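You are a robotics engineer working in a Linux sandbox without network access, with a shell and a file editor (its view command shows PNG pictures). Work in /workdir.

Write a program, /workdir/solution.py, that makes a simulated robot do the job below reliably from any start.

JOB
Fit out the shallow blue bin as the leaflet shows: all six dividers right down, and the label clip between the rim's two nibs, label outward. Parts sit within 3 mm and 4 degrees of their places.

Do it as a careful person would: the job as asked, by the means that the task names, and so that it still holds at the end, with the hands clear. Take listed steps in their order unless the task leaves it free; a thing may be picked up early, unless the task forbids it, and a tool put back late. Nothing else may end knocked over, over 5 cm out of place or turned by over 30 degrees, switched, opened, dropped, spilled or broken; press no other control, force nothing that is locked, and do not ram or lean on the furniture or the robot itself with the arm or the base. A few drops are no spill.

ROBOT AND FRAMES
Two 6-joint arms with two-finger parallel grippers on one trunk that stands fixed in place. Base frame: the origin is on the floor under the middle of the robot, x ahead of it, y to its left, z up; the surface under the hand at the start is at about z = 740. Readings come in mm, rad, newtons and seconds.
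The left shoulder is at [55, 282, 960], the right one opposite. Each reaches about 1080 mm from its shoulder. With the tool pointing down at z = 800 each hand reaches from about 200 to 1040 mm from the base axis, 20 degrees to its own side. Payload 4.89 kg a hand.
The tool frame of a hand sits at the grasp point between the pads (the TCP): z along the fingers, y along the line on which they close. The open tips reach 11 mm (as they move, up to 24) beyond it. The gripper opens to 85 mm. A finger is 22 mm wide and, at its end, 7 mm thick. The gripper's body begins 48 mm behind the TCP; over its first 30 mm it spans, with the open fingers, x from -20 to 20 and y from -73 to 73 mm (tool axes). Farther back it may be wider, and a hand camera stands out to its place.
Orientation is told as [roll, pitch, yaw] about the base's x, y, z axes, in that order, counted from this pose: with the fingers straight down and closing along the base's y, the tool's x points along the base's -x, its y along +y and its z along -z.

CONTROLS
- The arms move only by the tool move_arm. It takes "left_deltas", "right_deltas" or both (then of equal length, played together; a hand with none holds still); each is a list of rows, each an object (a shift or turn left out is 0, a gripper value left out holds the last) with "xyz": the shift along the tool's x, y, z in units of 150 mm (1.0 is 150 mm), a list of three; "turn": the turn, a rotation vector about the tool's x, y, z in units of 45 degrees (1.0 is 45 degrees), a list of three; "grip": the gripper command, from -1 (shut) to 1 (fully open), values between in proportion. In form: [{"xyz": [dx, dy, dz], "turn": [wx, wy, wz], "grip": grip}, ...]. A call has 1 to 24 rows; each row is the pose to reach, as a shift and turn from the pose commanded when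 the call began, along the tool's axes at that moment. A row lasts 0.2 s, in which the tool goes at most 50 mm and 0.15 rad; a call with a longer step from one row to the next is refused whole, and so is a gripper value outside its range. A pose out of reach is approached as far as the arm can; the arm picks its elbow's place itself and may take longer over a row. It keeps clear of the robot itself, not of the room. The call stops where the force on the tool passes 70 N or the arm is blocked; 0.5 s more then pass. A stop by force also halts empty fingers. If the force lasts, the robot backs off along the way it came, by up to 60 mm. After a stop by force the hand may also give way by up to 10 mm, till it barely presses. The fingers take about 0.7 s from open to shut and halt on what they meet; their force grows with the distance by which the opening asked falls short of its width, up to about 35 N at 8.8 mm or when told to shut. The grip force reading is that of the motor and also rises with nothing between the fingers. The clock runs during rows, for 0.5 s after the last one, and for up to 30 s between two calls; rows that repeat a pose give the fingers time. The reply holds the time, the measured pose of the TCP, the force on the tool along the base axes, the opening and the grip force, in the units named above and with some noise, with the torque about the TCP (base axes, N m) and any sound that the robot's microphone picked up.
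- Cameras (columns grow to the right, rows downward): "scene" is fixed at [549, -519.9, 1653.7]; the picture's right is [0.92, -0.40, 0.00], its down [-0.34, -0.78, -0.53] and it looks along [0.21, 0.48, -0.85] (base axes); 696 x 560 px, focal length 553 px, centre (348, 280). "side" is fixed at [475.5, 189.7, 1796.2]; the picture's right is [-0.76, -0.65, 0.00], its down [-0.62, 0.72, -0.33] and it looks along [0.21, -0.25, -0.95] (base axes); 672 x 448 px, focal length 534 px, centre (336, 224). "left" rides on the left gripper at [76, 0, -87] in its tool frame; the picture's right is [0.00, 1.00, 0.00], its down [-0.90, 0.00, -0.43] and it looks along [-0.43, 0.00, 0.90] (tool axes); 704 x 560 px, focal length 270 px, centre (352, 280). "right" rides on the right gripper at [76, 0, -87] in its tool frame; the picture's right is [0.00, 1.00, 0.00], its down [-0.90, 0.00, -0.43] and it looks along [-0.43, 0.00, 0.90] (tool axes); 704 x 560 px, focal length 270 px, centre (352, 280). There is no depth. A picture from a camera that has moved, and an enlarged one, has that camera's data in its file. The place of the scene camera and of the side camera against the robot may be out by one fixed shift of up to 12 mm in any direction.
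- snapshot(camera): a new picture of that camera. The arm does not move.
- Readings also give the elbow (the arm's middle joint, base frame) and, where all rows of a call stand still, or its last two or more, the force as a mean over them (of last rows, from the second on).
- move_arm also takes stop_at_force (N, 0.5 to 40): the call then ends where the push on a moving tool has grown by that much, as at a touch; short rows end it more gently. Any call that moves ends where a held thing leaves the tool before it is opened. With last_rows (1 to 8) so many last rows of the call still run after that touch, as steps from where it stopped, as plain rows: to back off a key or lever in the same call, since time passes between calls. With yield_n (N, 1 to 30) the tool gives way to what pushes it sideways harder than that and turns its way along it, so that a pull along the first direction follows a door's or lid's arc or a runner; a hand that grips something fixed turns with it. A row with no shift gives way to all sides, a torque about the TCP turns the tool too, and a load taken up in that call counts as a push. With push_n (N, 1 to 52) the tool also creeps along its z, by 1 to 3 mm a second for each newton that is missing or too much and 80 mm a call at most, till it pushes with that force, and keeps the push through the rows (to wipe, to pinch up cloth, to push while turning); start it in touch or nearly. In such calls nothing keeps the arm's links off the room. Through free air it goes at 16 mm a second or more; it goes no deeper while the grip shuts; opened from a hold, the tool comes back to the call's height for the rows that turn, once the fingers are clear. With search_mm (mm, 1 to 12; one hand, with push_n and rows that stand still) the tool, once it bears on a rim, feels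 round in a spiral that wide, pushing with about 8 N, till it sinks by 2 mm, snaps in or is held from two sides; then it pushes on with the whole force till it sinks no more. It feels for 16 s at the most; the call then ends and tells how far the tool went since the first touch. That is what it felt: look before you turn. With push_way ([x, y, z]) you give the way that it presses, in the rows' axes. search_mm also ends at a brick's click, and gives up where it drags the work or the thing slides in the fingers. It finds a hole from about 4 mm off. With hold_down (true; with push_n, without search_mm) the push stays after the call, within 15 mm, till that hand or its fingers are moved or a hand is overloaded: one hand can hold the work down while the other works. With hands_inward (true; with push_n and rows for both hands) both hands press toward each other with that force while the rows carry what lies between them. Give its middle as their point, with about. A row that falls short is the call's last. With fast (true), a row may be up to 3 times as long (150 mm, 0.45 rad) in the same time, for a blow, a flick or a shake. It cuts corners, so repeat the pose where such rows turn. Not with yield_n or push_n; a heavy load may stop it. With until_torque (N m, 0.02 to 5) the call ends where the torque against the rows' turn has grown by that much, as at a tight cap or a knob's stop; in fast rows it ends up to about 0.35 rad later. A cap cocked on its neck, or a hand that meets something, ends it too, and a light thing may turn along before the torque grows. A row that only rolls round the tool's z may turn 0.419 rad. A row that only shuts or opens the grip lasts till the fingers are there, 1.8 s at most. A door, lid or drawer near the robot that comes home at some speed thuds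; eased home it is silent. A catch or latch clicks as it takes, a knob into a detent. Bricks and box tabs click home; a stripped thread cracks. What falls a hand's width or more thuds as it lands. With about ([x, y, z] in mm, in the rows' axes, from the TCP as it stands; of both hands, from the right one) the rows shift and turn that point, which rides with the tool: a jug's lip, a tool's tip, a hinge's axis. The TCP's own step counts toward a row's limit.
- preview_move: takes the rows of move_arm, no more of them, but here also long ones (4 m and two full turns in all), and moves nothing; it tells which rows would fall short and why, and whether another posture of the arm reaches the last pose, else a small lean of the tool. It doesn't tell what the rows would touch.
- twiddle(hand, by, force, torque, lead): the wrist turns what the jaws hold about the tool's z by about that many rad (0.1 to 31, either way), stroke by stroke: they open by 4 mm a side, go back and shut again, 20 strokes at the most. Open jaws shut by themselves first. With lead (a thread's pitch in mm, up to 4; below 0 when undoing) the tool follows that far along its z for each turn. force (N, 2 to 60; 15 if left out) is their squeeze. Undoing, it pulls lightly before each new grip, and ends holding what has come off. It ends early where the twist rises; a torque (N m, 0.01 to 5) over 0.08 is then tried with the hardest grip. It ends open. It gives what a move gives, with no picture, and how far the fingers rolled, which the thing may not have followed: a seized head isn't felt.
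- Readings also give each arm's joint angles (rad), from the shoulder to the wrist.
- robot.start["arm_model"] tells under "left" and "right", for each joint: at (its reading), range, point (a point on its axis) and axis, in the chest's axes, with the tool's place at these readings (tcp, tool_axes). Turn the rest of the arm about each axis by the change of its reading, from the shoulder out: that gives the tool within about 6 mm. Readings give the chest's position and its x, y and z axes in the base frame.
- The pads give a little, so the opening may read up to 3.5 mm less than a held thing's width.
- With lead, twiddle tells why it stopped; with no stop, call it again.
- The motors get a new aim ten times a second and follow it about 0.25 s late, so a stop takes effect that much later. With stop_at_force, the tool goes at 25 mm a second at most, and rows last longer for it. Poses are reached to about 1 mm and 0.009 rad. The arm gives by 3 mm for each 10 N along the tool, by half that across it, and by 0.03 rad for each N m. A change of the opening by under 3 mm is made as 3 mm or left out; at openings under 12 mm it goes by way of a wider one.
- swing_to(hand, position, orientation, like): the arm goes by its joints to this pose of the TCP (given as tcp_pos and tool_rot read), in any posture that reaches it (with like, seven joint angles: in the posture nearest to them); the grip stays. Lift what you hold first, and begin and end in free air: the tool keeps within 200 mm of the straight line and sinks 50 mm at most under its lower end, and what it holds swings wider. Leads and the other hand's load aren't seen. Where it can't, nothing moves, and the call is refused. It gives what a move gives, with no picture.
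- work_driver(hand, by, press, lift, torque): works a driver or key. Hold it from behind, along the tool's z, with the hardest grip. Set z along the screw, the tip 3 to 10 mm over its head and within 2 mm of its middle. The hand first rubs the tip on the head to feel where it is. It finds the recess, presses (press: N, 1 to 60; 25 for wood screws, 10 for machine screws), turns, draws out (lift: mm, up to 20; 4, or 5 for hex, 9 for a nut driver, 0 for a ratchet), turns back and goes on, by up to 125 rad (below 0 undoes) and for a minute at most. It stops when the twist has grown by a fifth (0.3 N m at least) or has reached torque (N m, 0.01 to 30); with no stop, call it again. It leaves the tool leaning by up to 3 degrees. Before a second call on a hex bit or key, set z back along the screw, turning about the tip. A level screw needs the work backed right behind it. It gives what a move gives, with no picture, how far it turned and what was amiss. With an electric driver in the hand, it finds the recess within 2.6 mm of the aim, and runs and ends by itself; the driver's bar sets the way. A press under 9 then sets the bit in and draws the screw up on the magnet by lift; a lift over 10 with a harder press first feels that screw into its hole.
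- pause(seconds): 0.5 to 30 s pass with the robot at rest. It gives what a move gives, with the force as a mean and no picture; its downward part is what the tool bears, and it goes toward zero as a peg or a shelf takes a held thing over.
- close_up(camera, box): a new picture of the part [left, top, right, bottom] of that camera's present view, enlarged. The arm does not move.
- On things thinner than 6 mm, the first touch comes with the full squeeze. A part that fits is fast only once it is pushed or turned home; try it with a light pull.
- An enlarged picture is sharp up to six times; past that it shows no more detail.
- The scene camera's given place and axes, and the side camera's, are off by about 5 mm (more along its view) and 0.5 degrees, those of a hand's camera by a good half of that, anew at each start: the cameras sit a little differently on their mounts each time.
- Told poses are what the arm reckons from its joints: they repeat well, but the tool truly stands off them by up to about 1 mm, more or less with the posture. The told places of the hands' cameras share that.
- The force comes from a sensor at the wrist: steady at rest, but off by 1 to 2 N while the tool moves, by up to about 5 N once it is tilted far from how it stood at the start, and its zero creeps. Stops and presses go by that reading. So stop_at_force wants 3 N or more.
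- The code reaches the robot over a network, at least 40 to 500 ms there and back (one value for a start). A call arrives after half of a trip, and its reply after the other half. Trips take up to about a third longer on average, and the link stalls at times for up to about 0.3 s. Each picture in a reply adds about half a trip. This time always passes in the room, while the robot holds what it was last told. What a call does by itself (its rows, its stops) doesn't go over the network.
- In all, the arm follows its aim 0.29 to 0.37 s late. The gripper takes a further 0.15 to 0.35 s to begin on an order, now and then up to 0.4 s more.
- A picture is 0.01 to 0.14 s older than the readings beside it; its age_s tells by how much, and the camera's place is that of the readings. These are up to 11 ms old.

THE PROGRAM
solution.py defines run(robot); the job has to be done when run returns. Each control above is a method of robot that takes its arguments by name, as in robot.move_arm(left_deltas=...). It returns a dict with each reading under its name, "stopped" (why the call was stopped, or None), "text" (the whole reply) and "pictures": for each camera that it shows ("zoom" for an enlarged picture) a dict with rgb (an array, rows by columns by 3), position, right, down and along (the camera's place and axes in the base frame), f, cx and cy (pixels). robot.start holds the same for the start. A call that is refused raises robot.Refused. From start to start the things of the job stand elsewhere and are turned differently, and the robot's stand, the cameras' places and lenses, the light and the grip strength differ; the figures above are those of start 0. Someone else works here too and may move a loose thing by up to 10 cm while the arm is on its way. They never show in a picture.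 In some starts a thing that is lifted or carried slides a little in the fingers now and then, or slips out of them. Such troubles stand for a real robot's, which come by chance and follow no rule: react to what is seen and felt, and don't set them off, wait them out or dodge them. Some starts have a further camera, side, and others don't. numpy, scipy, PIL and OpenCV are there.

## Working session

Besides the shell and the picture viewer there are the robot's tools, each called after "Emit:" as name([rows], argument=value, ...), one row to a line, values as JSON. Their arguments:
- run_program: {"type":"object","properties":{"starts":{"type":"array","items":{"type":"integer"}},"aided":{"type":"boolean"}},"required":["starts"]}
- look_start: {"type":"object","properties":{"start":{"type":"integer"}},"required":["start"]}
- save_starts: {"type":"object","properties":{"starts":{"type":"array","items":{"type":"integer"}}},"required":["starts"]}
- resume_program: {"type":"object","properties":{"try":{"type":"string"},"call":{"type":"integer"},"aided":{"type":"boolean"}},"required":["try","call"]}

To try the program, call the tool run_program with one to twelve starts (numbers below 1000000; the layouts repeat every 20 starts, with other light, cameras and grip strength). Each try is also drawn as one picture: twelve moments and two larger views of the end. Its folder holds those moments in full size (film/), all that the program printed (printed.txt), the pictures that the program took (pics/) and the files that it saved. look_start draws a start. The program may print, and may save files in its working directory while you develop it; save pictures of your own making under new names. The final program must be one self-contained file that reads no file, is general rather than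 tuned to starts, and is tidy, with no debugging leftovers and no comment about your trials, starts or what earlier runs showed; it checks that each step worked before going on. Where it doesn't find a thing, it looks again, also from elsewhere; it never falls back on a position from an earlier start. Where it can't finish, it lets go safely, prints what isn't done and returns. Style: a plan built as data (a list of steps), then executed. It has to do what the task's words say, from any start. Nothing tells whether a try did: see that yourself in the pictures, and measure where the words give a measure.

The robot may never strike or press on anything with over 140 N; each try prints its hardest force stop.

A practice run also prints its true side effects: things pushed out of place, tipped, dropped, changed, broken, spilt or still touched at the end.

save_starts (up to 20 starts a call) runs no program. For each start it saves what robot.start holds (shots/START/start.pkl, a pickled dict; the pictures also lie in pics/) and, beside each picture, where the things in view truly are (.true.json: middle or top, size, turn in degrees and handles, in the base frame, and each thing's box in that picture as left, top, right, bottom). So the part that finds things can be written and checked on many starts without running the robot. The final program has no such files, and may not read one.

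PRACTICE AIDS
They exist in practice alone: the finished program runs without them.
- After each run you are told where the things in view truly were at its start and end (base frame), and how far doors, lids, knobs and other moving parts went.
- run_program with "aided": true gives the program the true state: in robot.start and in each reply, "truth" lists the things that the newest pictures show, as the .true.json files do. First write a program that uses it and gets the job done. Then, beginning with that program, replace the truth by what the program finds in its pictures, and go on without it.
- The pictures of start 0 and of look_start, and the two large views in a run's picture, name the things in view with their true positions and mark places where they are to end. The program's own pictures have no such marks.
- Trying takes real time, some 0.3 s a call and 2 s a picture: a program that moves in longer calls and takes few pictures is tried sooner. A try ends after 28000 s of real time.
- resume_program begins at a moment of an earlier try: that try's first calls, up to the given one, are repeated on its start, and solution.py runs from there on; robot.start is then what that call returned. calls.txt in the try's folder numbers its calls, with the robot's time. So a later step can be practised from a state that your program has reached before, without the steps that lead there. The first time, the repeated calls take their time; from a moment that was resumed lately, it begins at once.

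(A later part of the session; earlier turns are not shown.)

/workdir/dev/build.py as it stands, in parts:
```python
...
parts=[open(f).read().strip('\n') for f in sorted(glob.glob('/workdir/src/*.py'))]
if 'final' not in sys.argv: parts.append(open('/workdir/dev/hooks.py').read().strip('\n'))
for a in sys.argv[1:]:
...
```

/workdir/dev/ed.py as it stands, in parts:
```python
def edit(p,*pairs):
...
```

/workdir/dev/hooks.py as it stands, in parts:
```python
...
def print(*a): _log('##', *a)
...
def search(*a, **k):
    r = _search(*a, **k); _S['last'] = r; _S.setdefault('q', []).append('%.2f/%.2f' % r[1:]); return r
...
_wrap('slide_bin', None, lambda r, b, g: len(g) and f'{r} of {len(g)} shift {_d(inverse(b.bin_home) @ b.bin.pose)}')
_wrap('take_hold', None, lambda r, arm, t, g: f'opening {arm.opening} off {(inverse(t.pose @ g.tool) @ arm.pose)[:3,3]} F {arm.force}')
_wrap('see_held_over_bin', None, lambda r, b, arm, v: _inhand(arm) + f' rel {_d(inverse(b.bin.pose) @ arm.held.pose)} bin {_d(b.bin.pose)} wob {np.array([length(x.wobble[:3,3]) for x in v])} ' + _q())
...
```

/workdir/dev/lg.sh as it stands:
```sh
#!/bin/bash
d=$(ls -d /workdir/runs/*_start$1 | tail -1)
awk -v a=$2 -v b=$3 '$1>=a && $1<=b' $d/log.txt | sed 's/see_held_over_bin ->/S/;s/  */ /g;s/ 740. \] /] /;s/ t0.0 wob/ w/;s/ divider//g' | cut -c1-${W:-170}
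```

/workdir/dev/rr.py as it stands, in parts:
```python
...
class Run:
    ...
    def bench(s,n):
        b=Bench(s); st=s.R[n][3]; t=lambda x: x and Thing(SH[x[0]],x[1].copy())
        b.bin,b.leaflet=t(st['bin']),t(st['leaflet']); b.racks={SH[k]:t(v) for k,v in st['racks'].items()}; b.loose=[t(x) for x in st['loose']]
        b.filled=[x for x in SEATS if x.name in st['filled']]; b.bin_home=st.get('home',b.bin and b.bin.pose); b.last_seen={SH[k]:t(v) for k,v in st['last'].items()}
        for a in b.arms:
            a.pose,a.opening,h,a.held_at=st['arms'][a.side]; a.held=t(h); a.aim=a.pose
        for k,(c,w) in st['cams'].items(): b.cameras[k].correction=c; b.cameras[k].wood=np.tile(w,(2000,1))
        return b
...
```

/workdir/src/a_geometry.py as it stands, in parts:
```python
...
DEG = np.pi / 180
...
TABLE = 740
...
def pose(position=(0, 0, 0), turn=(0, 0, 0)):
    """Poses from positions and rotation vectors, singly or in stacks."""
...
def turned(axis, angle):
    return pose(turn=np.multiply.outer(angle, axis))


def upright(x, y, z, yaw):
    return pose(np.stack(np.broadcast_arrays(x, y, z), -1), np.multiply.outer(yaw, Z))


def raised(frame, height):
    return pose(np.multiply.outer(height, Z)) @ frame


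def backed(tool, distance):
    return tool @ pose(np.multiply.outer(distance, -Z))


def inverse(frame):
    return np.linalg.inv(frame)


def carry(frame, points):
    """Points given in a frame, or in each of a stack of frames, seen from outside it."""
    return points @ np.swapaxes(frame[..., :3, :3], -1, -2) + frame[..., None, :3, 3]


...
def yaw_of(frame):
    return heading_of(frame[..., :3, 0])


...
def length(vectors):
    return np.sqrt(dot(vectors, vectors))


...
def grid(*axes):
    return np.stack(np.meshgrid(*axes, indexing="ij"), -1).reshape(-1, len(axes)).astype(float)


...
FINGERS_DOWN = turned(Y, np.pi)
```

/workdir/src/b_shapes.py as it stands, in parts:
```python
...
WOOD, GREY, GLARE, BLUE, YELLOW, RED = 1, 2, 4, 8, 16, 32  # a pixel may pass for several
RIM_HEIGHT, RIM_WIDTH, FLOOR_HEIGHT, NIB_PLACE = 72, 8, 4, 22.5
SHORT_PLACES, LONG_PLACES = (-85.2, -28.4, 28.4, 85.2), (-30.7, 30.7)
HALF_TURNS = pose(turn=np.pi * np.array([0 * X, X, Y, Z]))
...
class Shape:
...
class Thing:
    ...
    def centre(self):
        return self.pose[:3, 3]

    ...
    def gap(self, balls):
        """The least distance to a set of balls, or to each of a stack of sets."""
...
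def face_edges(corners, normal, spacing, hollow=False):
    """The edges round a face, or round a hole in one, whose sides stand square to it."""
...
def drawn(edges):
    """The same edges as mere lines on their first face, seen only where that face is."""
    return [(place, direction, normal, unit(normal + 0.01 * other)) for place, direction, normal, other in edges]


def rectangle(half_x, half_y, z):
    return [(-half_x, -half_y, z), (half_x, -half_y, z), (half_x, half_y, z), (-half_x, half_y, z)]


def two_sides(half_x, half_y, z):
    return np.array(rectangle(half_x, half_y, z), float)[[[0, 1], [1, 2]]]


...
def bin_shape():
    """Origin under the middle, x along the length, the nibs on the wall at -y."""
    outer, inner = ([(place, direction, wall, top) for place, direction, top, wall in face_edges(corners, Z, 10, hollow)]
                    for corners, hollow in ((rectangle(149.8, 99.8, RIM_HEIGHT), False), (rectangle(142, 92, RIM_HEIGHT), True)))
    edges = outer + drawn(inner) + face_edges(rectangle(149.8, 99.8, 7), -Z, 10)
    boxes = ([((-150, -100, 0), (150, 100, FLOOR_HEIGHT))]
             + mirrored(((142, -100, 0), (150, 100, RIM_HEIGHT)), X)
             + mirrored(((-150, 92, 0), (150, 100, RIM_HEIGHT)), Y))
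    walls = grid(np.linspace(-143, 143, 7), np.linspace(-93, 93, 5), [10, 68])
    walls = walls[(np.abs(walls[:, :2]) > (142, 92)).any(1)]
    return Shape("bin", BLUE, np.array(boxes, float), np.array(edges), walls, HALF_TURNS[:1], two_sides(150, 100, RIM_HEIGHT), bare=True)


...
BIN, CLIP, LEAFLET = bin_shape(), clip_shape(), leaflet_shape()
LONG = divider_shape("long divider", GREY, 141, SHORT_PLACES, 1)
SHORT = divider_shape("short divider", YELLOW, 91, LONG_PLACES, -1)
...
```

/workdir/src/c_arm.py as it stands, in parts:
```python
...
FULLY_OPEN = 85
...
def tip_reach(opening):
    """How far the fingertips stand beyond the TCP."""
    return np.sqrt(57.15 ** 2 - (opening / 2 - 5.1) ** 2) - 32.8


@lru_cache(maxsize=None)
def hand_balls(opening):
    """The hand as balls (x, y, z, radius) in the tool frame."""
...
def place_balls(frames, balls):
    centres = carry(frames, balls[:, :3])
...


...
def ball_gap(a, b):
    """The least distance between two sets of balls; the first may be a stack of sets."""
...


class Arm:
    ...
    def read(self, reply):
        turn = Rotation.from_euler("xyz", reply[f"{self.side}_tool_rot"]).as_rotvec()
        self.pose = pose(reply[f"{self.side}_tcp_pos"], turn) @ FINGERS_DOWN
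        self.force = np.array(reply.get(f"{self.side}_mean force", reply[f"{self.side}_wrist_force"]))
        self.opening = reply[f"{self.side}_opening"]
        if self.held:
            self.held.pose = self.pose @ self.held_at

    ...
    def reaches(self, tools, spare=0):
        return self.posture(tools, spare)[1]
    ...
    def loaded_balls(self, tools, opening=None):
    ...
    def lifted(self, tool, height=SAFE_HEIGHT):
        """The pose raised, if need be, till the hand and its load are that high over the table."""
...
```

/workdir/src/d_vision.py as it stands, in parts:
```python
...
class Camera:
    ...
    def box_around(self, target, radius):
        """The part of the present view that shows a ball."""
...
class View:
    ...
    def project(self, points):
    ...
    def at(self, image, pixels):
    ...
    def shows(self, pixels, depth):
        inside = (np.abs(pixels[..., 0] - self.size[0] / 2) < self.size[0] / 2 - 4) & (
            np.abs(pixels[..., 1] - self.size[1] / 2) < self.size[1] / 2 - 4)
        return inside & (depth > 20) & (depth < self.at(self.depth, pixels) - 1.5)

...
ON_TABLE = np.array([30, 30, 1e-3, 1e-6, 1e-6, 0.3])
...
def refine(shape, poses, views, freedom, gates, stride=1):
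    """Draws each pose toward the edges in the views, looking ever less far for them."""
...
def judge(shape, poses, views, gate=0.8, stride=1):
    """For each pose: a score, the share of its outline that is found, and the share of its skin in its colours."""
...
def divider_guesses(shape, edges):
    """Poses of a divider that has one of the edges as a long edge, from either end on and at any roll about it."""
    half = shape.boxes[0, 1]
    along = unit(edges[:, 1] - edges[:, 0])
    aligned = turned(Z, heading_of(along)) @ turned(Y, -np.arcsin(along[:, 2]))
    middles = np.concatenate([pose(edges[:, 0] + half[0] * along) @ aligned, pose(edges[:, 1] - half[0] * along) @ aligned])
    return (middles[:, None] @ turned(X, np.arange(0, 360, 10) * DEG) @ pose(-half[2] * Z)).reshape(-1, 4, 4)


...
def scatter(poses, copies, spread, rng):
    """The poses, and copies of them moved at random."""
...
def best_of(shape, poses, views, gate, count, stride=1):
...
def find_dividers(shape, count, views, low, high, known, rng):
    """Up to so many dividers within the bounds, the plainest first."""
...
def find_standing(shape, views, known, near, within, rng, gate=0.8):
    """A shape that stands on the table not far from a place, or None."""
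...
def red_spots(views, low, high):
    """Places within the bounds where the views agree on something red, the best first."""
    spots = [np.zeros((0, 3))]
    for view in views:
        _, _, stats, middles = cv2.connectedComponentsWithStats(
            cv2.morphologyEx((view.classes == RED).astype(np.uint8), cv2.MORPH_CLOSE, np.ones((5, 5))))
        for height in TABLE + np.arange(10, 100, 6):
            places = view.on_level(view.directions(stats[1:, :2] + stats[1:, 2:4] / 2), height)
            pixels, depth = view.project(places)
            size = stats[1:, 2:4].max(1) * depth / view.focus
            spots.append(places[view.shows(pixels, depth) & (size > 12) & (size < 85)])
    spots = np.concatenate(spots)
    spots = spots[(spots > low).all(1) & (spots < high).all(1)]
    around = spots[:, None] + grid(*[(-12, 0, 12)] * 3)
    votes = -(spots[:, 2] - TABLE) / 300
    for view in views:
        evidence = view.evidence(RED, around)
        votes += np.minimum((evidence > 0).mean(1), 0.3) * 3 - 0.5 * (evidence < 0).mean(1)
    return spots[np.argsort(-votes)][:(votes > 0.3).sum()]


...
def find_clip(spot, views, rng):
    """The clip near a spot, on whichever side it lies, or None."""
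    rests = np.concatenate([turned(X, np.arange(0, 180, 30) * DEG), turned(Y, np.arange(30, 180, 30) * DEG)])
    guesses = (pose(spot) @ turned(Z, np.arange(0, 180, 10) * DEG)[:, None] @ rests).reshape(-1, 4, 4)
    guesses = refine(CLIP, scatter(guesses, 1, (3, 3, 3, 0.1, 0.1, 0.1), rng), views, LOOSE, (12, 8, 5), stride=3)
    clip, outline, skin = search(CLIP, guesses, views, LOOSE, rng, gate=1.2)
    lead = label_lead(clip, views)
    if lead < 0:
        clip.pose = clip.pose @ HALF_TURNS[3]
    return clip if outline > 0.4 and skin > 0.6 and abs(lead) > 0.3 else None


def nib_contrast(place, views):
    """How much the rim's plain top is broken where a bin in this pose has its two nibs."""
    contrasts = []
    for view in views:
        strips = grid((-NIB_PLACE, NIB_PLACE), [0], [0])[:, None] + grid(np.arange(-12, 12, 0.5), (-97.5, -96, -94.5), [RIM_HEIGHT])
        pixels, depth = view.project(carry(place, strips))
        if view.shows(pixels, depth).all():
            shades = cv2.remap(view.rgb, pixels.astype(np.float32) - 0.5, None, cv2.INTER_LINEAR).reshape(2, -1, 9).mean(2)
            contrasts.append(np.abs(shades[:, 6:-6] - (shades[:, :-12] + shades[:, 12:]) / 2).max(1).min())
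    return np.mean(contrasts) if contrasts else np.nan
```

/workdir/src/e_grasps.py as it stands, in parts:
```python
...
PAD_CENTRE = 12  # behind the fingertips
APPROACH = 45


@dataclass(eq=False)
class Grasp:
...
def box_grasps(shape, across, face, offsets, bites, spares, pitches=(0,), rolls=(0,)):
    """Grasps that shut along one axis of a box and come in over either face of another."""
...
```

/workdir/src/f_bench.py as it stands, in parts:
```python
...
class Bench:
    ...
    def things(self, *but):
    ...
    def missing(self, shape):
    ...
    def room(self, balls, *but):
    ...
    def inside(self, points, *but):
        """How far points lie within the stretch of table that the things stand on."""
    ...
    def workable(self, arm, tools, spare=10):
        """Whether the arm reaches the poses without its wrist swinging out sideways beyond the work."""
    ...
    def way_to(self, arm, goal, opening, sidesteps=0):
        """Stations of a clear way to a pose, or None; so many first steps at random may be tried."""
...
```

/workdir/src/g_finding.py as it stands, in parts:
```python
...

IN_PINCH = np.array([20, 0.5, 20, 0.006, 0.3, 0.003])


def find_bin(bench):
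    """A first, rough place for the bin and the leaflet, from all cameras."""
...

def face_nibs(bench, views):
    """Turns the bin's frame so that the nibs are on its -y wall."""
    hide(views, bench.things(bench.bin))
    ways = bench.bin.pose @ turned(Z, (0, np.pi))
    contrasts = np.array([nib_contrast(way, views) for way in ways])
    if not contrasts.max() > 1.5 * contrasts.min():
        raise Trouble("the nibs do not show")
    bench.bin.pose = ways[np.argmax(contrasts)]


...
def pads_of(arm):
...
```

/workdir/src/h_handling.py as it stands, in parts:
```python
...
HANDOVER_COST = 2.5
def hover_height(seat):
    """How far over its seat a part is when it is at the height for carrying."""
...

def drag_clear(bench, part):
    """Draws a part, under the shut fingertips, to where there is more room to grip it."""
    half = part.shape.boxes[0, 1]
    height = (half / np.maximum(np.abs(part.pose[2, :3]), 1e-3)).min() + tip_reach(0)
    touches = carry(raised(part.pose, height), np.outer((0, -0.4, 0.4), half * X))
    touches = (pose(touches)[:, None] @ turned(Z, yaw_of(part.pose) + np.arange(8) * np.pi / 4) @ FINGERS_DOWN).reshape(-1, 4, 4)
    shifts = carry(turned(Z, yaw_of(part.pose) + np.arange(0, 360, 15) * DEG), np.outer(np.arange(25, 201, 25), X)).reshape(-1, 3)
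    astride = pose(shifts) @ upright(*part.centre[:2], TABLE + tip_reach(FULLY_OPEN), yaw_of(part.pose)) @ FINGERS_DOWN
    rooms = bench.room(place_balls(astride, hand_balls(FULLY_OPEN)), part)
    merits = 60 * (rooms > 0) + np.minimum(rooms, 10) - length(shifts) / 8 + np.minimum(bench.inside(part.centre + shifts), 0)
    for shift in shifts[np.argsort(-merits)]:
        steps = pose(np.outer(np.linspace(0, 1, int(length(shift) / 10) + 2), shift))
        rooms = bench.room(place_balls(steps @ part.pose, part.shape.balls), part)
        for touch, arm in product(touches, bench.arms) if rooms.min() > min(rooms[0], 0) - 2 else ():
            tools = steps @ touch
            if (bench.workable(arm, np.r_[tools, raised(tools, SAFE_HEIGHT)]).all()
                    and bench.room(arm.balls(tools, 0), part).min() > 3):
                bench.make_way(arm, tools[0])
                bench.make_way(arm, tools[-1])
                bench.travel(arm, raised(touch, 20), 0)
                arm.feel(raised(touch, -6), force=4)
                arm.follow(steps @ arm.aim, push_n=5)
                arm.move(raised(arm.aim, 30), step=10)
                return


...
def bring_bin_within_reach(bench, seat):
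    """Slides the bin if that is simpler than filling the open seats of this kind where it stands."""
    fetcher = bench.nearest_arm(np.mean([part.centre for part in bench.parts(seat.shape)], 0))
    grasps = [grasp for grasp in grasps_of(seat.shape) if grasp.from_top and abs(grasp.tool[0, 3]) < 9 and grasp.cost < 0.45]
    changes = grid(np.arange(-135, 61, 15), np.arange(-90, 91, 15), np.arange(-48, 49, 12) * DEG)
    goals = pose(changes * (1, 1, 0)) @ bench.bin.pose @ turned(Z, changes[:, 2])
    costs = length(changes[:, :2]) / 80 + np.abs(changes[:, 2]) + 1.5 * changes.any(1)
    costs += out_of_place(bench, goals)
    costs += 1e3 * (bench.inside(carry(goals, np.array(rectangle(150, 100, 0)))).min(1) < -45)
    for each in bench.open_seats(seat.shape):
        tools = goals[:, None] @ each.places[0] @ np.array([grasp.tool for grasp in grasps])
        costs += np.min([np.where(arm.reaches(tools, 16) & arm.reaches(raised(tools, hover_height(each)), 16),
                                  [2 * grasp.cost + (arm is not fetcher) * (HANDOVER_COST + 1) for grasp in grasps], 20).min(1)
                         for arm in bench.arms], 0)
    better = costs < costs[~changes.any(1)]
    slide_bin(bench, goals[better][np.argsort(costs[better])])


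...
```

```bash
cd /workdir && W=150 dev/lg.sh 143 44 140 | grep -v " S \["; echo; W=150 dev/lg.sh 146 66 95 | grep -v " S \["; echo; W=150 dev/lg.sh 151 80 140; W=150 dev/lg.sh 151 195 222
```

```text
 49 find_clip -> label[824.1 384.9 756.5] y150.8 t0.2 0.85/0.94
 49 grasp_thing (long[808.9 297.5 774. ] y0.2 t0.0, left, G([ 0. 0. 22.2] z[0.0, 0.0, -1.0] w3 o23 c-0.03))
 54 take_hold -> opening 2.7 off [-0.5 0.2 -0.2] F [-0.1 0.2 0.3]
 55 line_up (left, long 1, [ 0. -30.7 34. ] y0.0 t0.0)
 56 > left [818.2 181. 914.6] F [-0.1 -0.4 -0.1] the held thing left the tool
 56 ## fit long 1: the long slipped out of the fingers
 56 find_parts (long)
 62 find_standing -> bin[833.1 36.3] y-1.7 t0.0 0.57/0.87 0.55/0.86
 62 find_dividers -> (long[811.8 204.7 755.4] y-1.4 t113.1, long[798.5 154.9 763.3] y-1.9 t45.8) 0.89/1.00 0.80/1.00 0.87/1.00 0.81/1.00
 62 grasp_thing (long[798.5 154.9 763.3] y-1.9 t45.8, left, G([-143.7 0. 8.7] z[0.71, 0.0, -0.71] w3 o23 c0.86))
 66 > left [653.5 153.7 770. ] F [-2.4 -0.8 0.8] the force on the tool change
 68 take_hold -> opening 2.7 off [-0. -0.1 -1.9] F [-2.7 -1.3 0.8]
 69 hand_over (left, long 1)
 69 choose_handover -> (G([ 0. 0. 22.2] z[0.0, 0.0, -1.0] w3 o23 c-0.03), [753.1 216.5 926.2] y-100.0 t22.5) 
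 76 choose_handover -> (G([ 0. 0. 22.2] z[0.0, 0.0, -1.0] w3 o23 c-0.03), [752.7 215.3 922.8] y-99.8 t23.0) 0.91/1.00
 81 release long[752.5 215.4 922.6] y-99.9 t22.9
 83 line_up (right, long 1, [ 0. -30.7 34. ] y0.0 t0.0)
 96 has_pivoted -> False rel [ -0.2 -31. 87.2] y0.2 t0.3 0.96/0.97
 97 > right [833.6 5. 797. ] F [ 0.9 -0.3 1.3] the force on the tool change
 98 > right [834.3 5.3 796.7] F [-3.2 -1.7 15.3] push 
 99 release long[832.2 5.3 773.1] y-1.6 t0.2
101 grasp_thing (long[811.8 204.7 755.4] y-1.4 t113.1, left, G([-99.4 6.1 -2.1] z[0.0, -0.91, 0.42] w54 o66 c3.02))
105 > left [712.9 206.1 759.8] F [-0.3 -0.1 0.7] the force on the tool change
109 ## fit long 2: the long did not come between the fingers
109 find_parts (long)
116 find_dividers -> (long[811.1 199. 753.2] y-179.8 t112.6) 0.85/0.99 0.89/1.00 0.89/1.00
116 drag_clear (long[811.1 199. 753.2] y-179.8 t112.6)
120 > left [661.8 198.2 766.8] F [1.2 0.1 3.2] push 
121 ## fit long 2: the long lay where no hand could grip it
121 find_parts (long)
128 find_dividers -> (long[751.5 178.7 741.3] y-1.0 t87.1) 0.81/1.00 0.84/1.00 0.84/1.00
128 grasp_thing (long[751.5 178.7 741.5] y-1.0 t90.0, left, G([-99.4 17.9 0. ] z[0.0, -1.0, 0.0] w60 o72 c2.02))
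132 > left [652.2 180.2 755.6] F [-0.5 0. 0.8] the force on the tool change
135 take_hold -> opening 60.1 off [-0.3 -0.4 0.3] F [-0.6 0.1 3.1]
136 hand_over (left, long 2)
136 choose_handover -> (G([-2.1 0. 22.1] z[0.17, 0.0, -0.98] w3 o23 c0.01), [754. 276.1 883.5] y3.0 t45.9) 

 68 has_pivoted -> False rel [ -0.3 -31. 87.4] y179.9 t0.3 0.92/1.00
 69 > left [854.7 108.6 796.4] F [0.2 0.2 1.8] the force on the tool change
 70 > left [854.6 108.4 796.3] F [ 1. 2.2 13.9] push 
 71 release long[854.4 108.5 774.6] y37.1 t0.2
 73 drag_clear (long[929. 285.9 741.5] y18.4 t90.0)
 76 > left [929. 286.8 766.7] F [ 1. -0.2 1.2] the force on the tool change
 77 > left [763.9 230.5 766.9] F [1.9 0.4 5.2] push 
 78 ## fit long 2: the long lay where no hand could grip it
 78 find_parts (long)
 85 find_dividers -> (long[763.8 230.3 741.8] y18.2 t88.0) 0.84/1.00 0.84/1.00 0.84/1.00
 85 grasp_thing (long[763.8 230.3 741.5] y18.2 t90.0, left, G([-28.4 17.9 0. ] z[0.0, -1.0, 0.0] w60 o72 c1.23))
 89 > left [737.1 221.3 755.5] F [0.1 0.7 1.2] the force on the tool change
 92 take_hold -> opening 60.0 off [-0.1 -0.2 0.6] F [-0.1 -0. 3.5]
 93 hand_over (left, long 2)
 93 choose_handover -> (G([ 4.2 0. 21.5] z[-0.34, 0.0, -0.94] w3 o23 c0.13), [793.6 263.4 899.2] y-26.1 t48.4) 

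 83 S [ 1.1 0.2 21.5] p0.3 r-0.2 rel [ -0.3 28.8 152.6] y-179.8 t0.4 bin [846.8 144.8] y121.5 w [0.7 0.1] 0.97/0.96 0.96/1.00
 87 S [ 1.2 0.2 21.4] p0.3 r-0.1 rel [ 0.1 30.4 110.7] y179.7 t0.3 bin [847. 144.9] y121.4 w [0.7 0.1] 0.97/1.00 0.87/0.94
 90 > left [821.2 128.2 860.6] F [ 0.7 0. -0.7] the force on the tool change
 92 has_pivoted -> False rel [ 0.4 30.9 99.2] y-180.0 t0.3 0.96/1.00
 93 ## fit long 2: the long did not enter its place
 93 line_up (left, long 2, [ 0. 30.7 34. ] y180.0 t0.0)
 97 S [ 0.5 0.1 21.6] p0.2 r-0.2 rel [ -0.2 30.5 151.6] y180.0 t0.2 bin [847.3 144.4] y121.5 w [0.4 0.3] 0.98/0.98 0.94/1.00
101 S [ 1.1 0.2 21.4] p0.3 r-0.1 rel [ 0.3 30.6 111.2] y-180.0 t0.6 bin [847.3 144.4] y121.5 w [0.6 0.2] 0.96/1.00 0.90/0.94
105 has_pivoted -> False rel [ 0.2 31.2 87. ] y-180.0 t0.1 0.95/1.00
106 > left [821.5 127.3 796. ] F [-0.6 0. 1.2] the force on the tool change
107 > left [821.7 127.1 795.8] F [-3.8 0.7 13.7] push 
108 release long[821.4 128.1 774.5] y-58.5 t0.1
110 grasp_thing (short[810.2 -74.4 774. ] y179.9 t0.0, left, G([ 2.1 0. 22.1] z[-0.17, 0.0, -0.98] w3 o23 c0.01))
116 take_hold -> opening 2.7 off [ 0.5 -0.7 0.2] F [ 0.6 -0.8 0.5]
117 line_up (left, short 1, [-85.2 0. 34. ] y90.0 t0.0)
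121 S [ 1.7 0.2 23.9] p-9.8 r-0.1 rel [-84.5 -1. 150.1] y90.0 t0.3 bin [847.6 144.2] y121.5 w [0.7 0.2] 0.95/0.99 0.89/1.00
124 S [ 1.5 0.1 23.7] p-10.0 r-0.2 rel [-85.5 -0.1 110.8] y90.0 t0.3 bin [847.5 144.5] y121.5 w [0.8 0.5] 0.95/0.98 0.92/1.00
129 has_pivoted -> False rel [-85.9 -0.2 86.9] y90.1 t0.3 0.94/0.98
130 > left [890.2 70.3 802.1] F [0.1 0.6 0.4] the force on the tool change
131 > left [890.3 70.2 801.1] F [-1.7 -0.5 14.6] push 
133 ## fit short 1: the short did not go right down
133 line_up (left, short 1, [-85.2 0. 34. ] y90.0 t0.0)
137 S [ 1.5 0.2 26.7] p-10.8 r-0.1 rel [-84.8 -0.2 149.3] y90.0 t0.6 bin [848. 144.7] y121.6 w [0.9 0.3] 0.97/0.97 0.90/1.00
140 S [ 1.9 0.2 26.8] p-10.8 r-0.2 rel [-85.2 -0.1 110.8] y90.0 t0.1 bin [847.8 144.7] y121.6 w [0.9 0.3] 0.81/1.00 0.90/1.00
196 S [ 5.4 0.2 25.5] p20.2 r0.1 rel [ 29.9 1.4 154.1] y-90.1 t0.2 bin [847.8 144.4] y121.6 w [0.6 0.7] 0.94/0.87 0.85/1.00
200 S [ 5.4 0.2 25.5] p20.0 r0.1 rel [ 28.7 0.2 110.7] y-90.0 t0.2 bin [847.9 144.4] y121.6 w [0.6 0.6] 0.95/0.89 0.86/1.00
205 has_pivoted -> False rel [28.1 0.7 86.5] y-90.1 t0.3 0.93/0.83
206 > right [829.9 166.6 805.6] F [ 0.9 -0.8 0.3] the force on the tool change
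207 > right [830.1 166.7 805.5] F [-0.5 -1.9 14.9] push 
209 ## fit short 3: the short did not go right down
209 line_up (right, short 3, [28.4 0. 34. ] y-90.0 t0.0)
213 S [ 7. 0.3 30.5] p20.0 r0.1 rel [ 29.2 -0.4 147. ] y-90.0 t0.0 bin [848.3 144.2] y121.6 w [0.5 0.6] 0.94/0.94 0.87/1.00
216 S [ 7.4 0.3 30.3] p20.0 r0.2 rel [ 28. 0.2 111. ] y-90.0 t0.1 bin [848.1 144.] y121.6 w [0.5 0.7] 0.92/0.89 0.85/1.00
220 has_pivoted -> False rel [28.2 -0.4 87. ] y-90.0 t0.1 0.91/0.85
221 > right [830.5 167. 805.5] F [ 0.1 -0.5 1. ] the force on the tool change
222 > right [830.5 167.1 805.4] F [-2. -1.8 14.8] push 
```

```bash
cd /workdir && cp -r src src_backup_017 && grep -n '.\{121,\}' src/*.py | sed 's#src/##' ; python - <<'EOF'
import ast,glob,re,collections
s='\n'.join(open(f).read() for f in sorted(glob.glob('/workdir/src/*.py')))
t=ast.parse(s)
loads=collections.Counter(); stores=set()
for n in ast.walk(t):
    if isinstance(n,ast.Name): (loads.update([n.id]) if isinstance(n.ctx,ast.Load) else stores.add(n.id))
    if isinstance(n,ast.Attribute): (loads.update([n.attr]) if isinstance(n.ctx,ast.Load) else stores.add('.'+n.attr))
    if isinstance(n,(ast.FunctionDef,ast.ClassDef)): stores.add(n.name)
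    if isinstance(n,ast.alias): stores.add(n.asname or n.name)
print('unused',[x for x in stores if not loads[x.lstrip('.')]])
attr=collections.Counter(n.attr for n in ast.walk(t) if isinstance(n,ast.Attribute) and isinstance(n.ctx,ast.Load))
print('attr never read',[x for x in stores if x[0]=='.' and not attr[x[1:]]])
for f in ast.walk(t):
    if isinstance(f,ast.FunctionDef):
        L={n.id for n in ast.walk(f) if isinstance(n,ast.Name) and isinstance(n.ctx,ast.Load)}
        S={n.id for n in ast.walk(f) if isinstance(n,ast.Name) and isinstance(n.ctx,ast.Store)}|{a.arg for a in f.args.args}
        u=S-L-{'_','self'}
        if u: print(f.name,u)
EOF
```

```text
b_shapes.py:28:            lattice = grid(*(np.linspace(a, b, int(np.ceil((b - a) / 12)) + 1) for a, b in zip(low + inset, high - inset)))
b_shapes.py:91:    outer, inner = ([(place, direction, wall, top) for place, direction, top, wall in face_edges(corners, Z, 10, hollow)]
b_shapes.py:92:                    for corners, hollow in ((rectangle(149.8, 99.8, RIM_HEIGHT), False), (rectangle(142, 92, RIM_HEIGHT), True)))
b_shapes.py:99:    return Shape("bin", BLUE, np.array(boxes, float), np.array(edges), walls, HALF_TURNS[:1], two_sides(150, 100, RIM_HEIGHT), bare=True)
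b_shapes.py:127:    return Shape("label clip", RED, np.array([((-20, -8.5, -16.5), (20, 8.5, 16.5))]), np.array(edges), skin, QUARTER_TURNS)
b_shapes.py:135:    return Shape(name, GREY, np.array(boxes, float), np.array(edges), skin, HALF_TURNS[:1], two_sides(half_x, half_y, 4))
b_shapes.py:145:    return Shape("leaflet", GREY, np.array(boxes), np.array(face_edges(corners, front, 16)), np.array(skin), HALF_TURNS[:1],
b_shapes.py:165:SEATS = ([Seat(f"long divider {k}", LONG, upright(0, y, FLOOR_HEIGHT + 30, (0, np.pi)), 15) for k, y in enumerate(LONG_PLACES, 1)]
d_vision.py:62:    thin = cv2.Canny((strength * nx).astype(np.int16), (strength * ny).astype(np.int16), floor, 1.6 * floor, L2gradient=True)
d_vision.py:124:        """Notes how far one sees before these things or the robot are met; blanks their edges that show the claimed colour."""
d_vision.py:150:        return np.where(self.at(mask, pixels), 1, (self.at(self.classes, pixels) & GLARE > 0) - 1) * self.shows(pixels, depth)
d_vision.py:292:    return stride * (found + 0.5 * creases - 0.3 * outline) - wrong, found / np.maximum(outline, 12), right / np.maximum(right + wrong, 1)
d_vision.py:361:    middles = np.concatenate([pose(edges[:, 0] + half[0] * along) @ aligned, pose(edges[:, 1] - half[0] * along) @ aligned])
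d_vision.py:394:    poses = refine(shape, best_of(shape, guesses, views, gate + 4, 60, stride=3), views, freedom, (8, 5, 3, 2), stride=2)
d_vision.py:423:    if abs(normal[2]) > np.cos(6 * DEG) and drop < 3 and (on_floor or all(other.gap(settled.balls) > -3 for other in others)):
d_vision.py:513:        strips = grid((-NIB_PLACE, NIB_PLACE), [0], [0])[:, None] + grid(np.arange(-12, 12, 0.5), (-97.5, -96, -94.5), [RIM_HEIGHT])
d_vision.py:516:            shades = cv2.remap(view.rgb, pixels.astype(np.float32) - 0.5, None, cv2.INTER_LINEAR).reshape(2, -1, 9).mean(2)
e_grasps.py:35:        return place_balls(backed(self.tool, np.array([-self.advance, 20, APPROACH])), hand_balls(self.opening)).reshape(-1, 4)
e_grasps.py:52:    for side, spin, offset, bite, spare, pitch, roll in product((1, -1), (0, np.pi), offsets, bites, spares, pitches, rolls):
e_grasps.py:68:        walls = [upright(x, y, 0, 0) for x, y in product((-56.8, 56.8), (-96, 96))] + [upright(x, 0, 0, np.pi / 2) for x in (-146, 146)]
e_grasps.py:75:            grasp for across, face in sides for grasp in box_grasps(shape, across, face, (0, -7, 7), (13, 7), (18, 10), (0, -25, 25))]
f_bench.py:47:        return sorted(self.arms, key=lambda arm: length(place - arm.base) + 1500 * max(0, self.cameras[arm.side].glare - 0.1))
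f_bench.py:128:        if ball_gap(arm.loaded_balls(np.array([goal, arm.lifted(goal)])), arm.partner.balls(arm.partner.pose)).min() < 50:
f_bench.py:137:        return self.view(name, self.robot.close_up(camera=name, box=self.cameras[name].box_around(target, radius))["pictures"]["zoom"])
f_bench.py:140:        """Turns a hand's camera to a place, from as near to that direction and distance as it has room and a clear sight."""
f_bench.py:155:                    and ball_gap(balls, arm.partner.loaded_balls(arm.partner.pose)) > 60 and self.way_to(arm, tool, FULLY_OPEN)):
g_finding.py:18:    """Learns from the bin, seen from several sides, how the hands' cameras truly sit; notes where the parts seem to be."""
g_finding.py:29:    bench.leaflet = find_standing(LEAFLET, views, [bench.bin], bench.leaflet.centre, 130, bench.rng, gate=2) or bench.leaflet
g_finding.py:32:        seen = [find_dividers(shape, bench.missing(shape), views, low, high, bench.things(), bench.rng) for views in surveys]
g_finding.py:51:    seen, outline, _ = search(BIN, scatter(bench.bin.pose[None], 100, ON_TABLE / 8, bench.rng), views, ON_TABLE, bench.rng, 2)
g_finding.py:78:    for shift in ((0, 300), (0, -300), (-60, 0), (-100, 500), (-100, -500), (150, 350), (150, -350), (-150, 200), (-150, -200)):
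g_finding.py:151:    points = carry(bench.bin.pose @ seat.places[0], grid(np.linspace(-0.85, 0.85, 24), [0], [1]) * seat.shape.boxes[0, 1])
g_finding.py:167:    scores = judge(arm.held.shape, pads_of(arm) @ turned(Y, angles) @ inverse(pads_of(arm)) @ arm.held.pose, views, 1.5)[0]
h_handling.py:30:    grasps = sorted((grasp for grasp in grasps_of(seat.shape) if grasp.from_top and grasp.cost < 1.6 and abs(grasp.tool[0, 3]) < 75),
h_handling.py:61:        possible = bench.workable(arm, np.array([tools, raised(tools, lift), raised(backed(tools, APPROACH), lift / 2)])).all(0)
h_handling.py:64:        options += [(least_cost(arm, grasps[k], seating) + extra[k], extra[k], part, arm, grasps[k]) for k in np.nonzero(possible)[0]]
h_handling.py:133:    touches = (pose(touches)[:, None] @ turned(Z, yaw_of(part.pose) + np.arange(8) * np.pi / 4) @ FINGERS_DOWN).reshape(-1, 4, 4)
h_handling.py:134:    shifts = carry(turned(Z, yaw_of(part.pose) + np.arange(0, 360, 15) * DEG), np.outer(np.arange(25, 201, 25), X)).reshape(-1, 3)
h_handling.py:137:    merits = 60 * (rooms > 0) + np.minimum(rooms, 10) - length(shifts) / 8 + np.minimum(bench.inside(part.centre + shifts), 0)
h_handling.py:162:    poses = np.concatenate([[part.pose], (pose(spots)[:, None] @ turned(Z, np.arange(0, 360, 20) * DEG) @ level).reshape(-1, 4, 4)])
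h_handling.py:222:        views = [bench.look(taker, part.centre, azimuth + turn, radius, elevation=45 * DEG, distance=280) for turn in (-0.9, 0.9)]
h_handling.py:273:    grasps = [grasp for grasp in grasps_of(seat.shape) if grasp.from_top and abs(grasp.tool[0, 3]) < 9 and grasp.cost < 0.45]
h_handling.py:282:                                  [2 * grasp.cost + (arm is not fetcher) * (HANDOVER_COST + 1) for grasp in grasps], 20).min(1)
unused ['_']
attr never read ['.force']
red_spots {'middles'}
```

```bash
cd /workdir && cat > /tmp/e4.py <<'EOF'
import sys; sys.path.insert(0,'/workdir/dev')
from ed import edit
edit('a_geometry.py',
 ('''def carry(frame, points):''', '''def combined(outer, inner):
    """Every pose of one stack, taken on by every pose of another."""
    return (outer[:, None] @ inner).reshape(-1, 4, 4)


def carry(frame, points):'''))
edit('b_shapes.py',
 ('''            lattice = grid(*(np.linspace(a, b, int(np.ceil((b - a) / 12)) + 1) for a, b in zip(low + inset, high - inset)))
''','''            spans = zip(low + inset, high - inset)
            lattice = grid(*(np.linspace(a, b, int(np.ceil((b - a) / 12)) + 1) for a, b in spans))
'''),
 (('''    outer, inner = ([(place''', '''    boxes = ([((-150'''), '''    def rim(half_x, half_y, hollow):
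        samples = face_edges(rectangle(half_x, half_y, RIM_HEIGHT), Z, 10, hollow)
        return [(place, direction, wall, top) for place, direction, top, wall in samples]

    edges = rim(149.8, 99.8, False) + drawn(rim(142, 92, True)) + face_edges(rectangle(149.8, 99.8, 7), -Z, 10)
'''),
 ('''walls, HALF_TURNS[:1], two_sides(150''', '''walls, HALF_TURNS[:1],
                 two_sides(150'''),
 ('''    return Shape("label clip", RED, np.array([((-20, -8.5, -16.5), (20, 8.5, 16.5))]), np''', '''    boxes = [((-20, -8.5, -16.5), (20, 8.5, 16.5))]
    return Shape("label clip", RED, np.array(boxes), np'''),
 ('''skin, HALF_TURNS[:1], two_sides(half_x''', '''skin, HALF_TURNS[:1],
                 two_sides(half_x'''),
 ('''    return Shape("leaflet", GREY, np.array(boxes), np.array(face_edges(corners, front, 16)), np''', '''    edges = face_edges(corners, front, 16)
    return Shape("leaflet", GREY, np.array(boxes), np.array(edges), np'''),
 ('''(0, np.pi)), 15) for k, y''', '''(0, np.pi)), 15)
          for k, y'''))
edit('c_arm.py', ('''        self.force = np.array(reply.get(f"{self.side}_mean force", reply[f"{self.side}_wrist_force"]))
''',''))
edit('d_vision.py',
 ('''    thin = cv2.Canny((strength * nx).astype(np.int16), (strength * ny).astype(np.int16), floor,''',
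  '''    slopes = (strength * nx).astype(np.int16), (strength * ny).astype(np.int16)
    thin = cv2.Canny(*slopes, floor,'''),
 ('''        """Notes how far one sees before these things or the robot are met; blanks their edges that show the claimed colour."""
''','''        """Notes how far one sees before these things or the robot are met.

        If a colour is claimed, their edges in that colour and their print are blanked too.
        """
'''),
 ('''        return np.where(self.at(mask, pixels), 1, (self.at(self.classes, pixels) & GLARE > 0) - 1) *''',
  '''        glaring = self.at(self.classes, pixels) & GLARE > 0
        return np.where(self.at(mask, pixels), 1, glaring - 1) *'''),
 ('''    return stride * (found + 0.5 * creases - 0.3 * outline) - wrong, found /''', '''    score = stride * (found + 0.5 * creases - 0.3 * outline) - wrong
    return score, found /'''),
 ('''@ aligned, pose(edges[:, 1]''', '''@ aligned,
                              pose(edges[:, 1]'''),
 ('''    return (middles[:, None] @ turned(X, np.arange(0, 360, 10) * DEG) @ pose(-half[2] * Z)).reshape(-1, 4, 4)''',
  '''    return combined(middles, turned(X, np.arange(0, 360, 10) * DEG)) @ pose(-half[2] * Z)'''),
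 ('''    poses = refine(shape, best_of(shape, guesses, views, gate + 4, 60, stride=3), views, freedom, (8, 5, 3, 2), stride=2)
    poses = (best_of(shape, poses, views, gate + 0.7, 4)[:, None] @ variants).reshape(-1, 4, 4)
''','''    poses = best_of(shape, guesses, views, gate + 4, 60, stride=3)
    poses = refine(shape, poses, views, freedom, (8, 5, 3, 2), stride=2)
    poses = combined(best_of(shape, poses, views, gate + 0.7, 4), variants)
'''),
 ('''    if abs(normal[2]) > np.cos(6 * DEG) and drop < 3 and (on_floor or all(other.gap(settled.balls) > -3 for other in others)):
''','''    has_room = on_floor or all(other.gap(settled.balls) > -3 for other in others)
    if abs(normal[2]) > np.cos(6 * DEG) and drop < 3 and has_room:
'''),
 ('''        _, _, stats, middles = cv2.connectedComponentsWithStats(
            cv2.morphologyEx((view.classes == RED).astype(np.uint8), cv2.MORPH_CLOSE, np.ones((5, 5))))
''','''        red = cv2.morphologyEx((view.classes == RED).astype(np.uint8), cv2.MORPH_CLOSE, np.ones((5, 5)))
        blobs = cv2.connectedComponentsWithStats(red)[2][1:]
'''),
 ('stats[1:, :2] + stats[1:, 2:4] / 2', 'blobs[:, :2] + blobs[:, 2:4] / 2'), ('stats[1:, 2:4].max', 'blobs[:, 2:4].max'),
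 ('''    guesses = (pose(spot) @ turned(Z, np.arange(0, 180, 10) * DEG)[:, None] @ rests).reshape(-1, 4, 4)''',
  '''    guesses = combined(pose(spot) @ turned(Z, np.arange(0, 180, 10) * DEG), rests)'''),
 (('''    contrasts = []
    for view in views:
        strips''', '''            contrasts.append('''), '''    strip = grid(np.arange(-12, 12, 0.5), (-97.5, -96, -94.5), [RIM_HEIGHT])
    strips = np.array([strip - NIB_PLACE * X, strip + NIB_PLACE * X])
    contrasts = []
    for view in views:
        pixels, depth = view.project(carry(place, strips))
        if view.shows(pixels, depth).all():
            colours = cv2.remap(view.rgb, pixels.astype(np.float32) - 0.5, None, cv2.INTER_LINEAR)
            shades = colours.reshape(2, -1, 9).mean(2)
'''),
 ('''        inside = (np.abs(pixels[..., 0] - self.size[0] / 2) < self.size[0] / 2 - 4) & (
            np.abs(pixels[..., 1] - self.size[1] / 2) < self.size[1] / 2 - 4)
        return inside & (depth''', '''        in_width, in_height = (np.abs(pixels[..., k] - half) < half - 4 for k, half in enumerate(self.size / 2))
        return in_width & in_height & (depth'''))
edit('e_grasps.py',
 ('''        return place_balls(backed(self.tool, np.array([-self.advance, 20, APPROACH])), hand_balls''',
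  '''        tools = backed(self.tool, np.array([-self.advance, 20, APPROACH]))
        return place_balls(tools, hand_balls'''),
 ('''    for side, spin, offset, bite, spare, pitch, roll in product((1, -1), (0, np.pi), offsets, bites, spares, pitches, rolls):
''','''    variants = product((1, -1), (0, np.pi), offsets, bites, spares, pitches, rolls)
    for side, spin, offset, bite, spare, pitch, roll in variants:
'''),
 (('''@lru_cache(maxsize=None)
def grasps_of''', None), '''def rim_grasps():
    walls = [upright(x, y, 0, 0) for x, y in product((-56.8, 56.8), (-96, 96))]
    walls += [upright(x, 0, 0, np.pi / 2) for x in (-146, 146)]
    return [Grasp(wall @ pose((RIM_HEIGHT - 6) * Z, pitch * DEG * Y) @ upright(0, 0, 10, spin) @ FINGERS_DOWN,
                  RIM_WIDTH, 30, abs(wall[1, 3]) / 500 + abs(pitch) / 100)
            for wall, spin, pitch in product(walls, (0, np.pi), (0, -20, 20))]


def clip_grasps():
    grasps = box_grasps(CLIP, Y, Z, (0, -9, 9), (28, 21, 14), (20, 11), PITCHES + (-54, 54))
    for across, face in ((Y, X), (X, Y), (X, Z), (Z, X), (Z, Y)):
        grasps += box_grasps(CLIP, across, face, (0, -7, 7), (13, 7), (18, 10), (0, -25, 25))
    return grasps


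def divider_grasps(shape):
    cell = SHORT_PLACES[1] - SHORT_PLACES[0] if shape is LONG else LONG_PLACES[1] - LONG_PLACES[0]
    offsets = [k * cell / 4 for k in range(-10, 11) if abs(k * cell / 4) < shape.boxes[0, 1, 0] - 11]
    return (box_grasps(shape, Y, Z, offsets[1::2], (32, 27, 20, 13), (20, 11), PITCHES)
            + box_grasps(shape, Y, X, (0,), (32, 18), (20,), PITCHES)
            + box_grasps(shape, Z, Y, offsets, (2.2, 5, 11), (12,), rolls=range(-30, 31, 5)))


@lru_cache(maxsize=None)
def grasps_of(shape):
    if shape is BIN:
        return rim_grasps()
    return clip_grasps() if shape is CLIP else divider_grasps(shape)


def top_grasps(shape, most_offset, most_cost):
    return [grasp for grasp in grasps_of(shape)
            if grasp.from_top and abs(grasp.tool[0, 3]) < most_offset and grasp.cost < most_cost]
'''),
 ('APPROACH = 45\n', 'APPROACH = 45\nPITCHES = (0, -10, 10, -20, 20, -32, 32, -45, 45)  # degrees\n'))
edit('f_bench.py',
 ('''        return sorted(self.arms, key=lambda arm: length(place - arm.base) + 1500 * max(0, self.cameras[arm.side].glare - 0.1))
''','''        def handicap(arm):
            return length(place - arm.base) + 1500 * max(0, self.cameras[arm.side].glare - 0.1)

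        return sorted(self.arms, key=handicap)
'''),
 ('''        if ball_gap(arm.loaded_balls(np.array([goal, arm.lifted(goal)])), arm''', '''        needed = arm.loaded_balls(np.array([goal, arm.lifted(goal)]))
        if ball_gap(needed, arm'''),
 ('''        return self.view(name, self.robot.close_up(camera=name, box=self.cameras[name].box_around(target, radius))[''',
  '''        box = self.cameras[name].box_around(target, radius)
        return self.view(name, self.robot.close_up(camera=name, box=box)['''),
 ('''from as near to that direction and distance as it has room and a clear sight."""''', '''from as near to that direction and distance as room and sight allow."""'''),
 ('''> 60 and self.way_to(arm, tool, FULLY_OPEN)):''', '''> 60
                    and self.way_to(arm, tool, FULLY_OPEN)):'''))
edit('g_finding.py',
 ('''    """Learns from the bin, seen from several sides, how the hands' cameras truly sit; notes where the parts seem to be."""''',
  '''    """Learns from the bin, seen from several sides, how the hands' cameras truly sit."""'''),
 (('''    bench.leaflet = find_standing(LEAFLET, views, [bench.bin], bench.leaflet.centre''', 'def face_nibs'),
  '''    leaflet = find_standing(LEAFLET, views, [bench.bin], bench.leaflet.centre, 130, bench.rng, gate=2)
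    bench.leaflet = leaflet or bench.leaflet
    for shape in (LONG, SHORT):
        glimpse_dividers(bench, shape, surveys)


def glimpse_dividers(bench, shape, surveys):
    """Notes about where the dividers of a shape are, from pictures that were taken of the bin."""
    low, high = bench.bin.centre - (500, 700, 4), bench.bin.centre + (400, 700, 120)
    centres = [part.centre for views in surveys
               for part in find_dividers(shape, bench.missing(shape), views, low, high, bench.things(), bench.rng)]
    if centres:
        bench.last_seen[shape] = Thing(shape, pose(np.median(centres, 0)))


'''),
 ('''    seen, outline, _ = search(BIN, scatter(bench.bin.pose[None], 100, ON_TABLE / 8, bench.rng), views, ON_TABLE, bench.rng, 2)
''','''    guesses = scatter(bench.bin.pose[None], 100, ON_TABLE / 8, bench.rng)
    seen, outline, _ = search(BIN, guesses, views, ON_TABLE, bench.rng, gate=2)
'''),
 ('''    for shift in ((0, 300), (0, -300), (-60, 0), (-100, 500), (-100, -500), (150, 350), (150, -350), (-150, 200), (-150, -200)):
''','''    for shift in AROUND_BIN:
'''),
 ('''IN_PINCH = np.array([20, 0.5, 20, 0.006, 0.3, 0.003])
''','''IN_PINCH = np.array([20, 0.5, 20, 0.006, 0.3, 0.003])
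AROUND_BIN = ((0, 300), (0, -300), (-60, 0), (-100, 500), (-100, -500),
              (150, 350), (150, -350), (-150, 200), (-150, -200))
'''),
 ('''    points = carry(bench.bin.pose @ seat.places[0], grid(np.linspace(-0.85, 0.85, 24), [0], [1]) * seat.shape.boxes[0, 1])
''','''    top = grid(np.linspace(-0.85, 0.85, 24), [0], [1]) * seat.shape.boxes[0, 1]
    points = carry(bench.bin.pose @ seat.places[0], top)
'''),
 ('''    scores = judge(arm.held.shape, pads_of(arm) @ turned(Y, angles) @ inverse(pads_of(arm)) @ arm.held.pose, views, 1.5)[0]
''','''    pivoted = pads_of(arm) @ turned(Y, angles) @ inverse(pads_of(arm)) @ arm.held.pose
    scores = judge(arm.held.shape, pivoted, views, 1.5)[0]
'''))
edit('h_handling.py',
 ('''    grasps = sorted((grasp for grasp in grasps_of(seat.shape) if grasp.from_top and grasp.cost < 1.6 and abs(grasp.tool[0, 3]) < 75),
                    key=lambda grasp: grasp.cost)
''','''    grasps = sorted(top_grasps(seat.shape, 75, 1.6), key=lambda grasp: grasp.cost)
'''),
 ('''        possible = bench.workable(arm, np.array([tools, raised(tools, lift), raised(backed(tools, APPROACH), lift / 2)])).all(0)
''','''        stations = np.array([tools, raised(tools, lift), raised(backed(tools, APPROACH), lift / 2)])
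'''),
 ('''grasps[k]) for k in np.nonzero(possible)[0]]''', '''grasps[k])
                    for k in np.nonzero(bench.workable(arm, stations).all(0))[0]]'''),
 (('''def drag_clear(''', '''        steps = pose(np.outer(np.linspace(0, 1, int('''), '''def touches_on(part):
    """Tool poses in which the shut fingertips rest on a part."""
    half = part.shape.boxes[0, 1]
    height = (half / np.maximum(np.abs(part.pose[2, :3]), 1e-3)).min() + tip_reach(0)
    places = carry(raised(part.pose, height), np.outer((0, -0.4, 0.4), half * X))
    return combined(pose(places), turned(Z, yaw_of(part.pose) + np.arange(8) * np.pi / 4)) @ FINGERS_DOWN


def shifts_to_room(bench, part):
    """Shifts of a part over the table; first those that soonest give an open hand room to stand astride it."""
    yaw = yaw_of(part.pose)
    shifts = carry(turned(Z, yaw + np.arange(0, 360, 15) * DEG), np.outer(np.arange(25, 201, 25), X)).reshape(-1, 3)
    astride = pose(shifts) @ upright(*part.centre[:2], TABLE + tip_reach(FULLY_OPEN), yaw) @ FINGERS_DOWN
    rooms = bench.room(place_balls(astride, hand_balls(FULLY_OPEN)), part)
    merits = 60 * (rooms > 0) + np.minimum(rooms, 10) - length(shifts) / 8
    merits += np.minimum(bench.inside(part.centre + shifts), 0)
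    return shifts[np.argsort(-merits)]


def drag_clear(bench, part):
    """Draws a part, under the shut fingertips, to where there is more room to grip it."""
    touches = touches_on(part)
    for shift in shifts_to_room(bench, part):
'''),
 ('''(pose(spots)[:, None] @ turned(Z, np.arange(0, 360, 20) * DEG) @ level).reshape(-1, 4, 4)])''', '''combined(pose(spots), turned(Z, np.arange(0, 360, 20) * DEG)) @ level])'''),
 ('''distance=280) for turn in (-0.9, 0.9)]''', '''distance=280)
                 for turn in (-0.9, 0.9)]'''),
 ('''    grasps = [grasp for grasp in grasps_of(seat.shape) if grasp.from_top and abs(grasp.tool[0, 3]) < 9 and grasp.cost < 0.45]
''','''    grasps = top_grasps(seat.shape, 9, 0.45)
    efforts = {arm: [2 * grasp.cost + (arm is not fetcher) * (HANDOVER_COST + 1) for grasp in grasps]
               for arm in bench.arms}
'''),
 (('''        costs += np.min([np.where(arm.reaches(tools, 16)''', '''    better = costs'''), '''        stations = np.array([tools, raised(tools, hover_height(each))])
        costs += np.min([np.where(arm.reaches(stations, 16).all(0), efforts[arm], 20) for arm in bench.arms], (0, 2))
'''))
EOF
python /tmp/e4.py && sed -i 's/ F {arm.force}//' dev/hooks.py && python dev/build.py final && python -c "import solution" && grep -n '.\{121,\}' solution.py; wc -l solution.py; ls dev; grep -n "replay" -l dev/*.py
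```

```text
1987 solution.py
base.py
build.py
cal.pkl
calls.py
collect.py
e1.py
ed.py
hooks.py
leaf.pkl
lg.sh
lib.py
mc.py
meas.py
mont.py
routes.py
rr.py
sum.sh
t1.py
t2.py
t3.py
t4.py
t5.py
t6.py
t7.py
t8.py
t9.py
u1.py
u2.py
u3.py
u4.py
u5.py
u6.py
u7.py
u8.py
u9.py
v1.py
v2.py
v3.py
v4.py
v5.py
v6.py
dev/hooks.py
dev/v2.py
```

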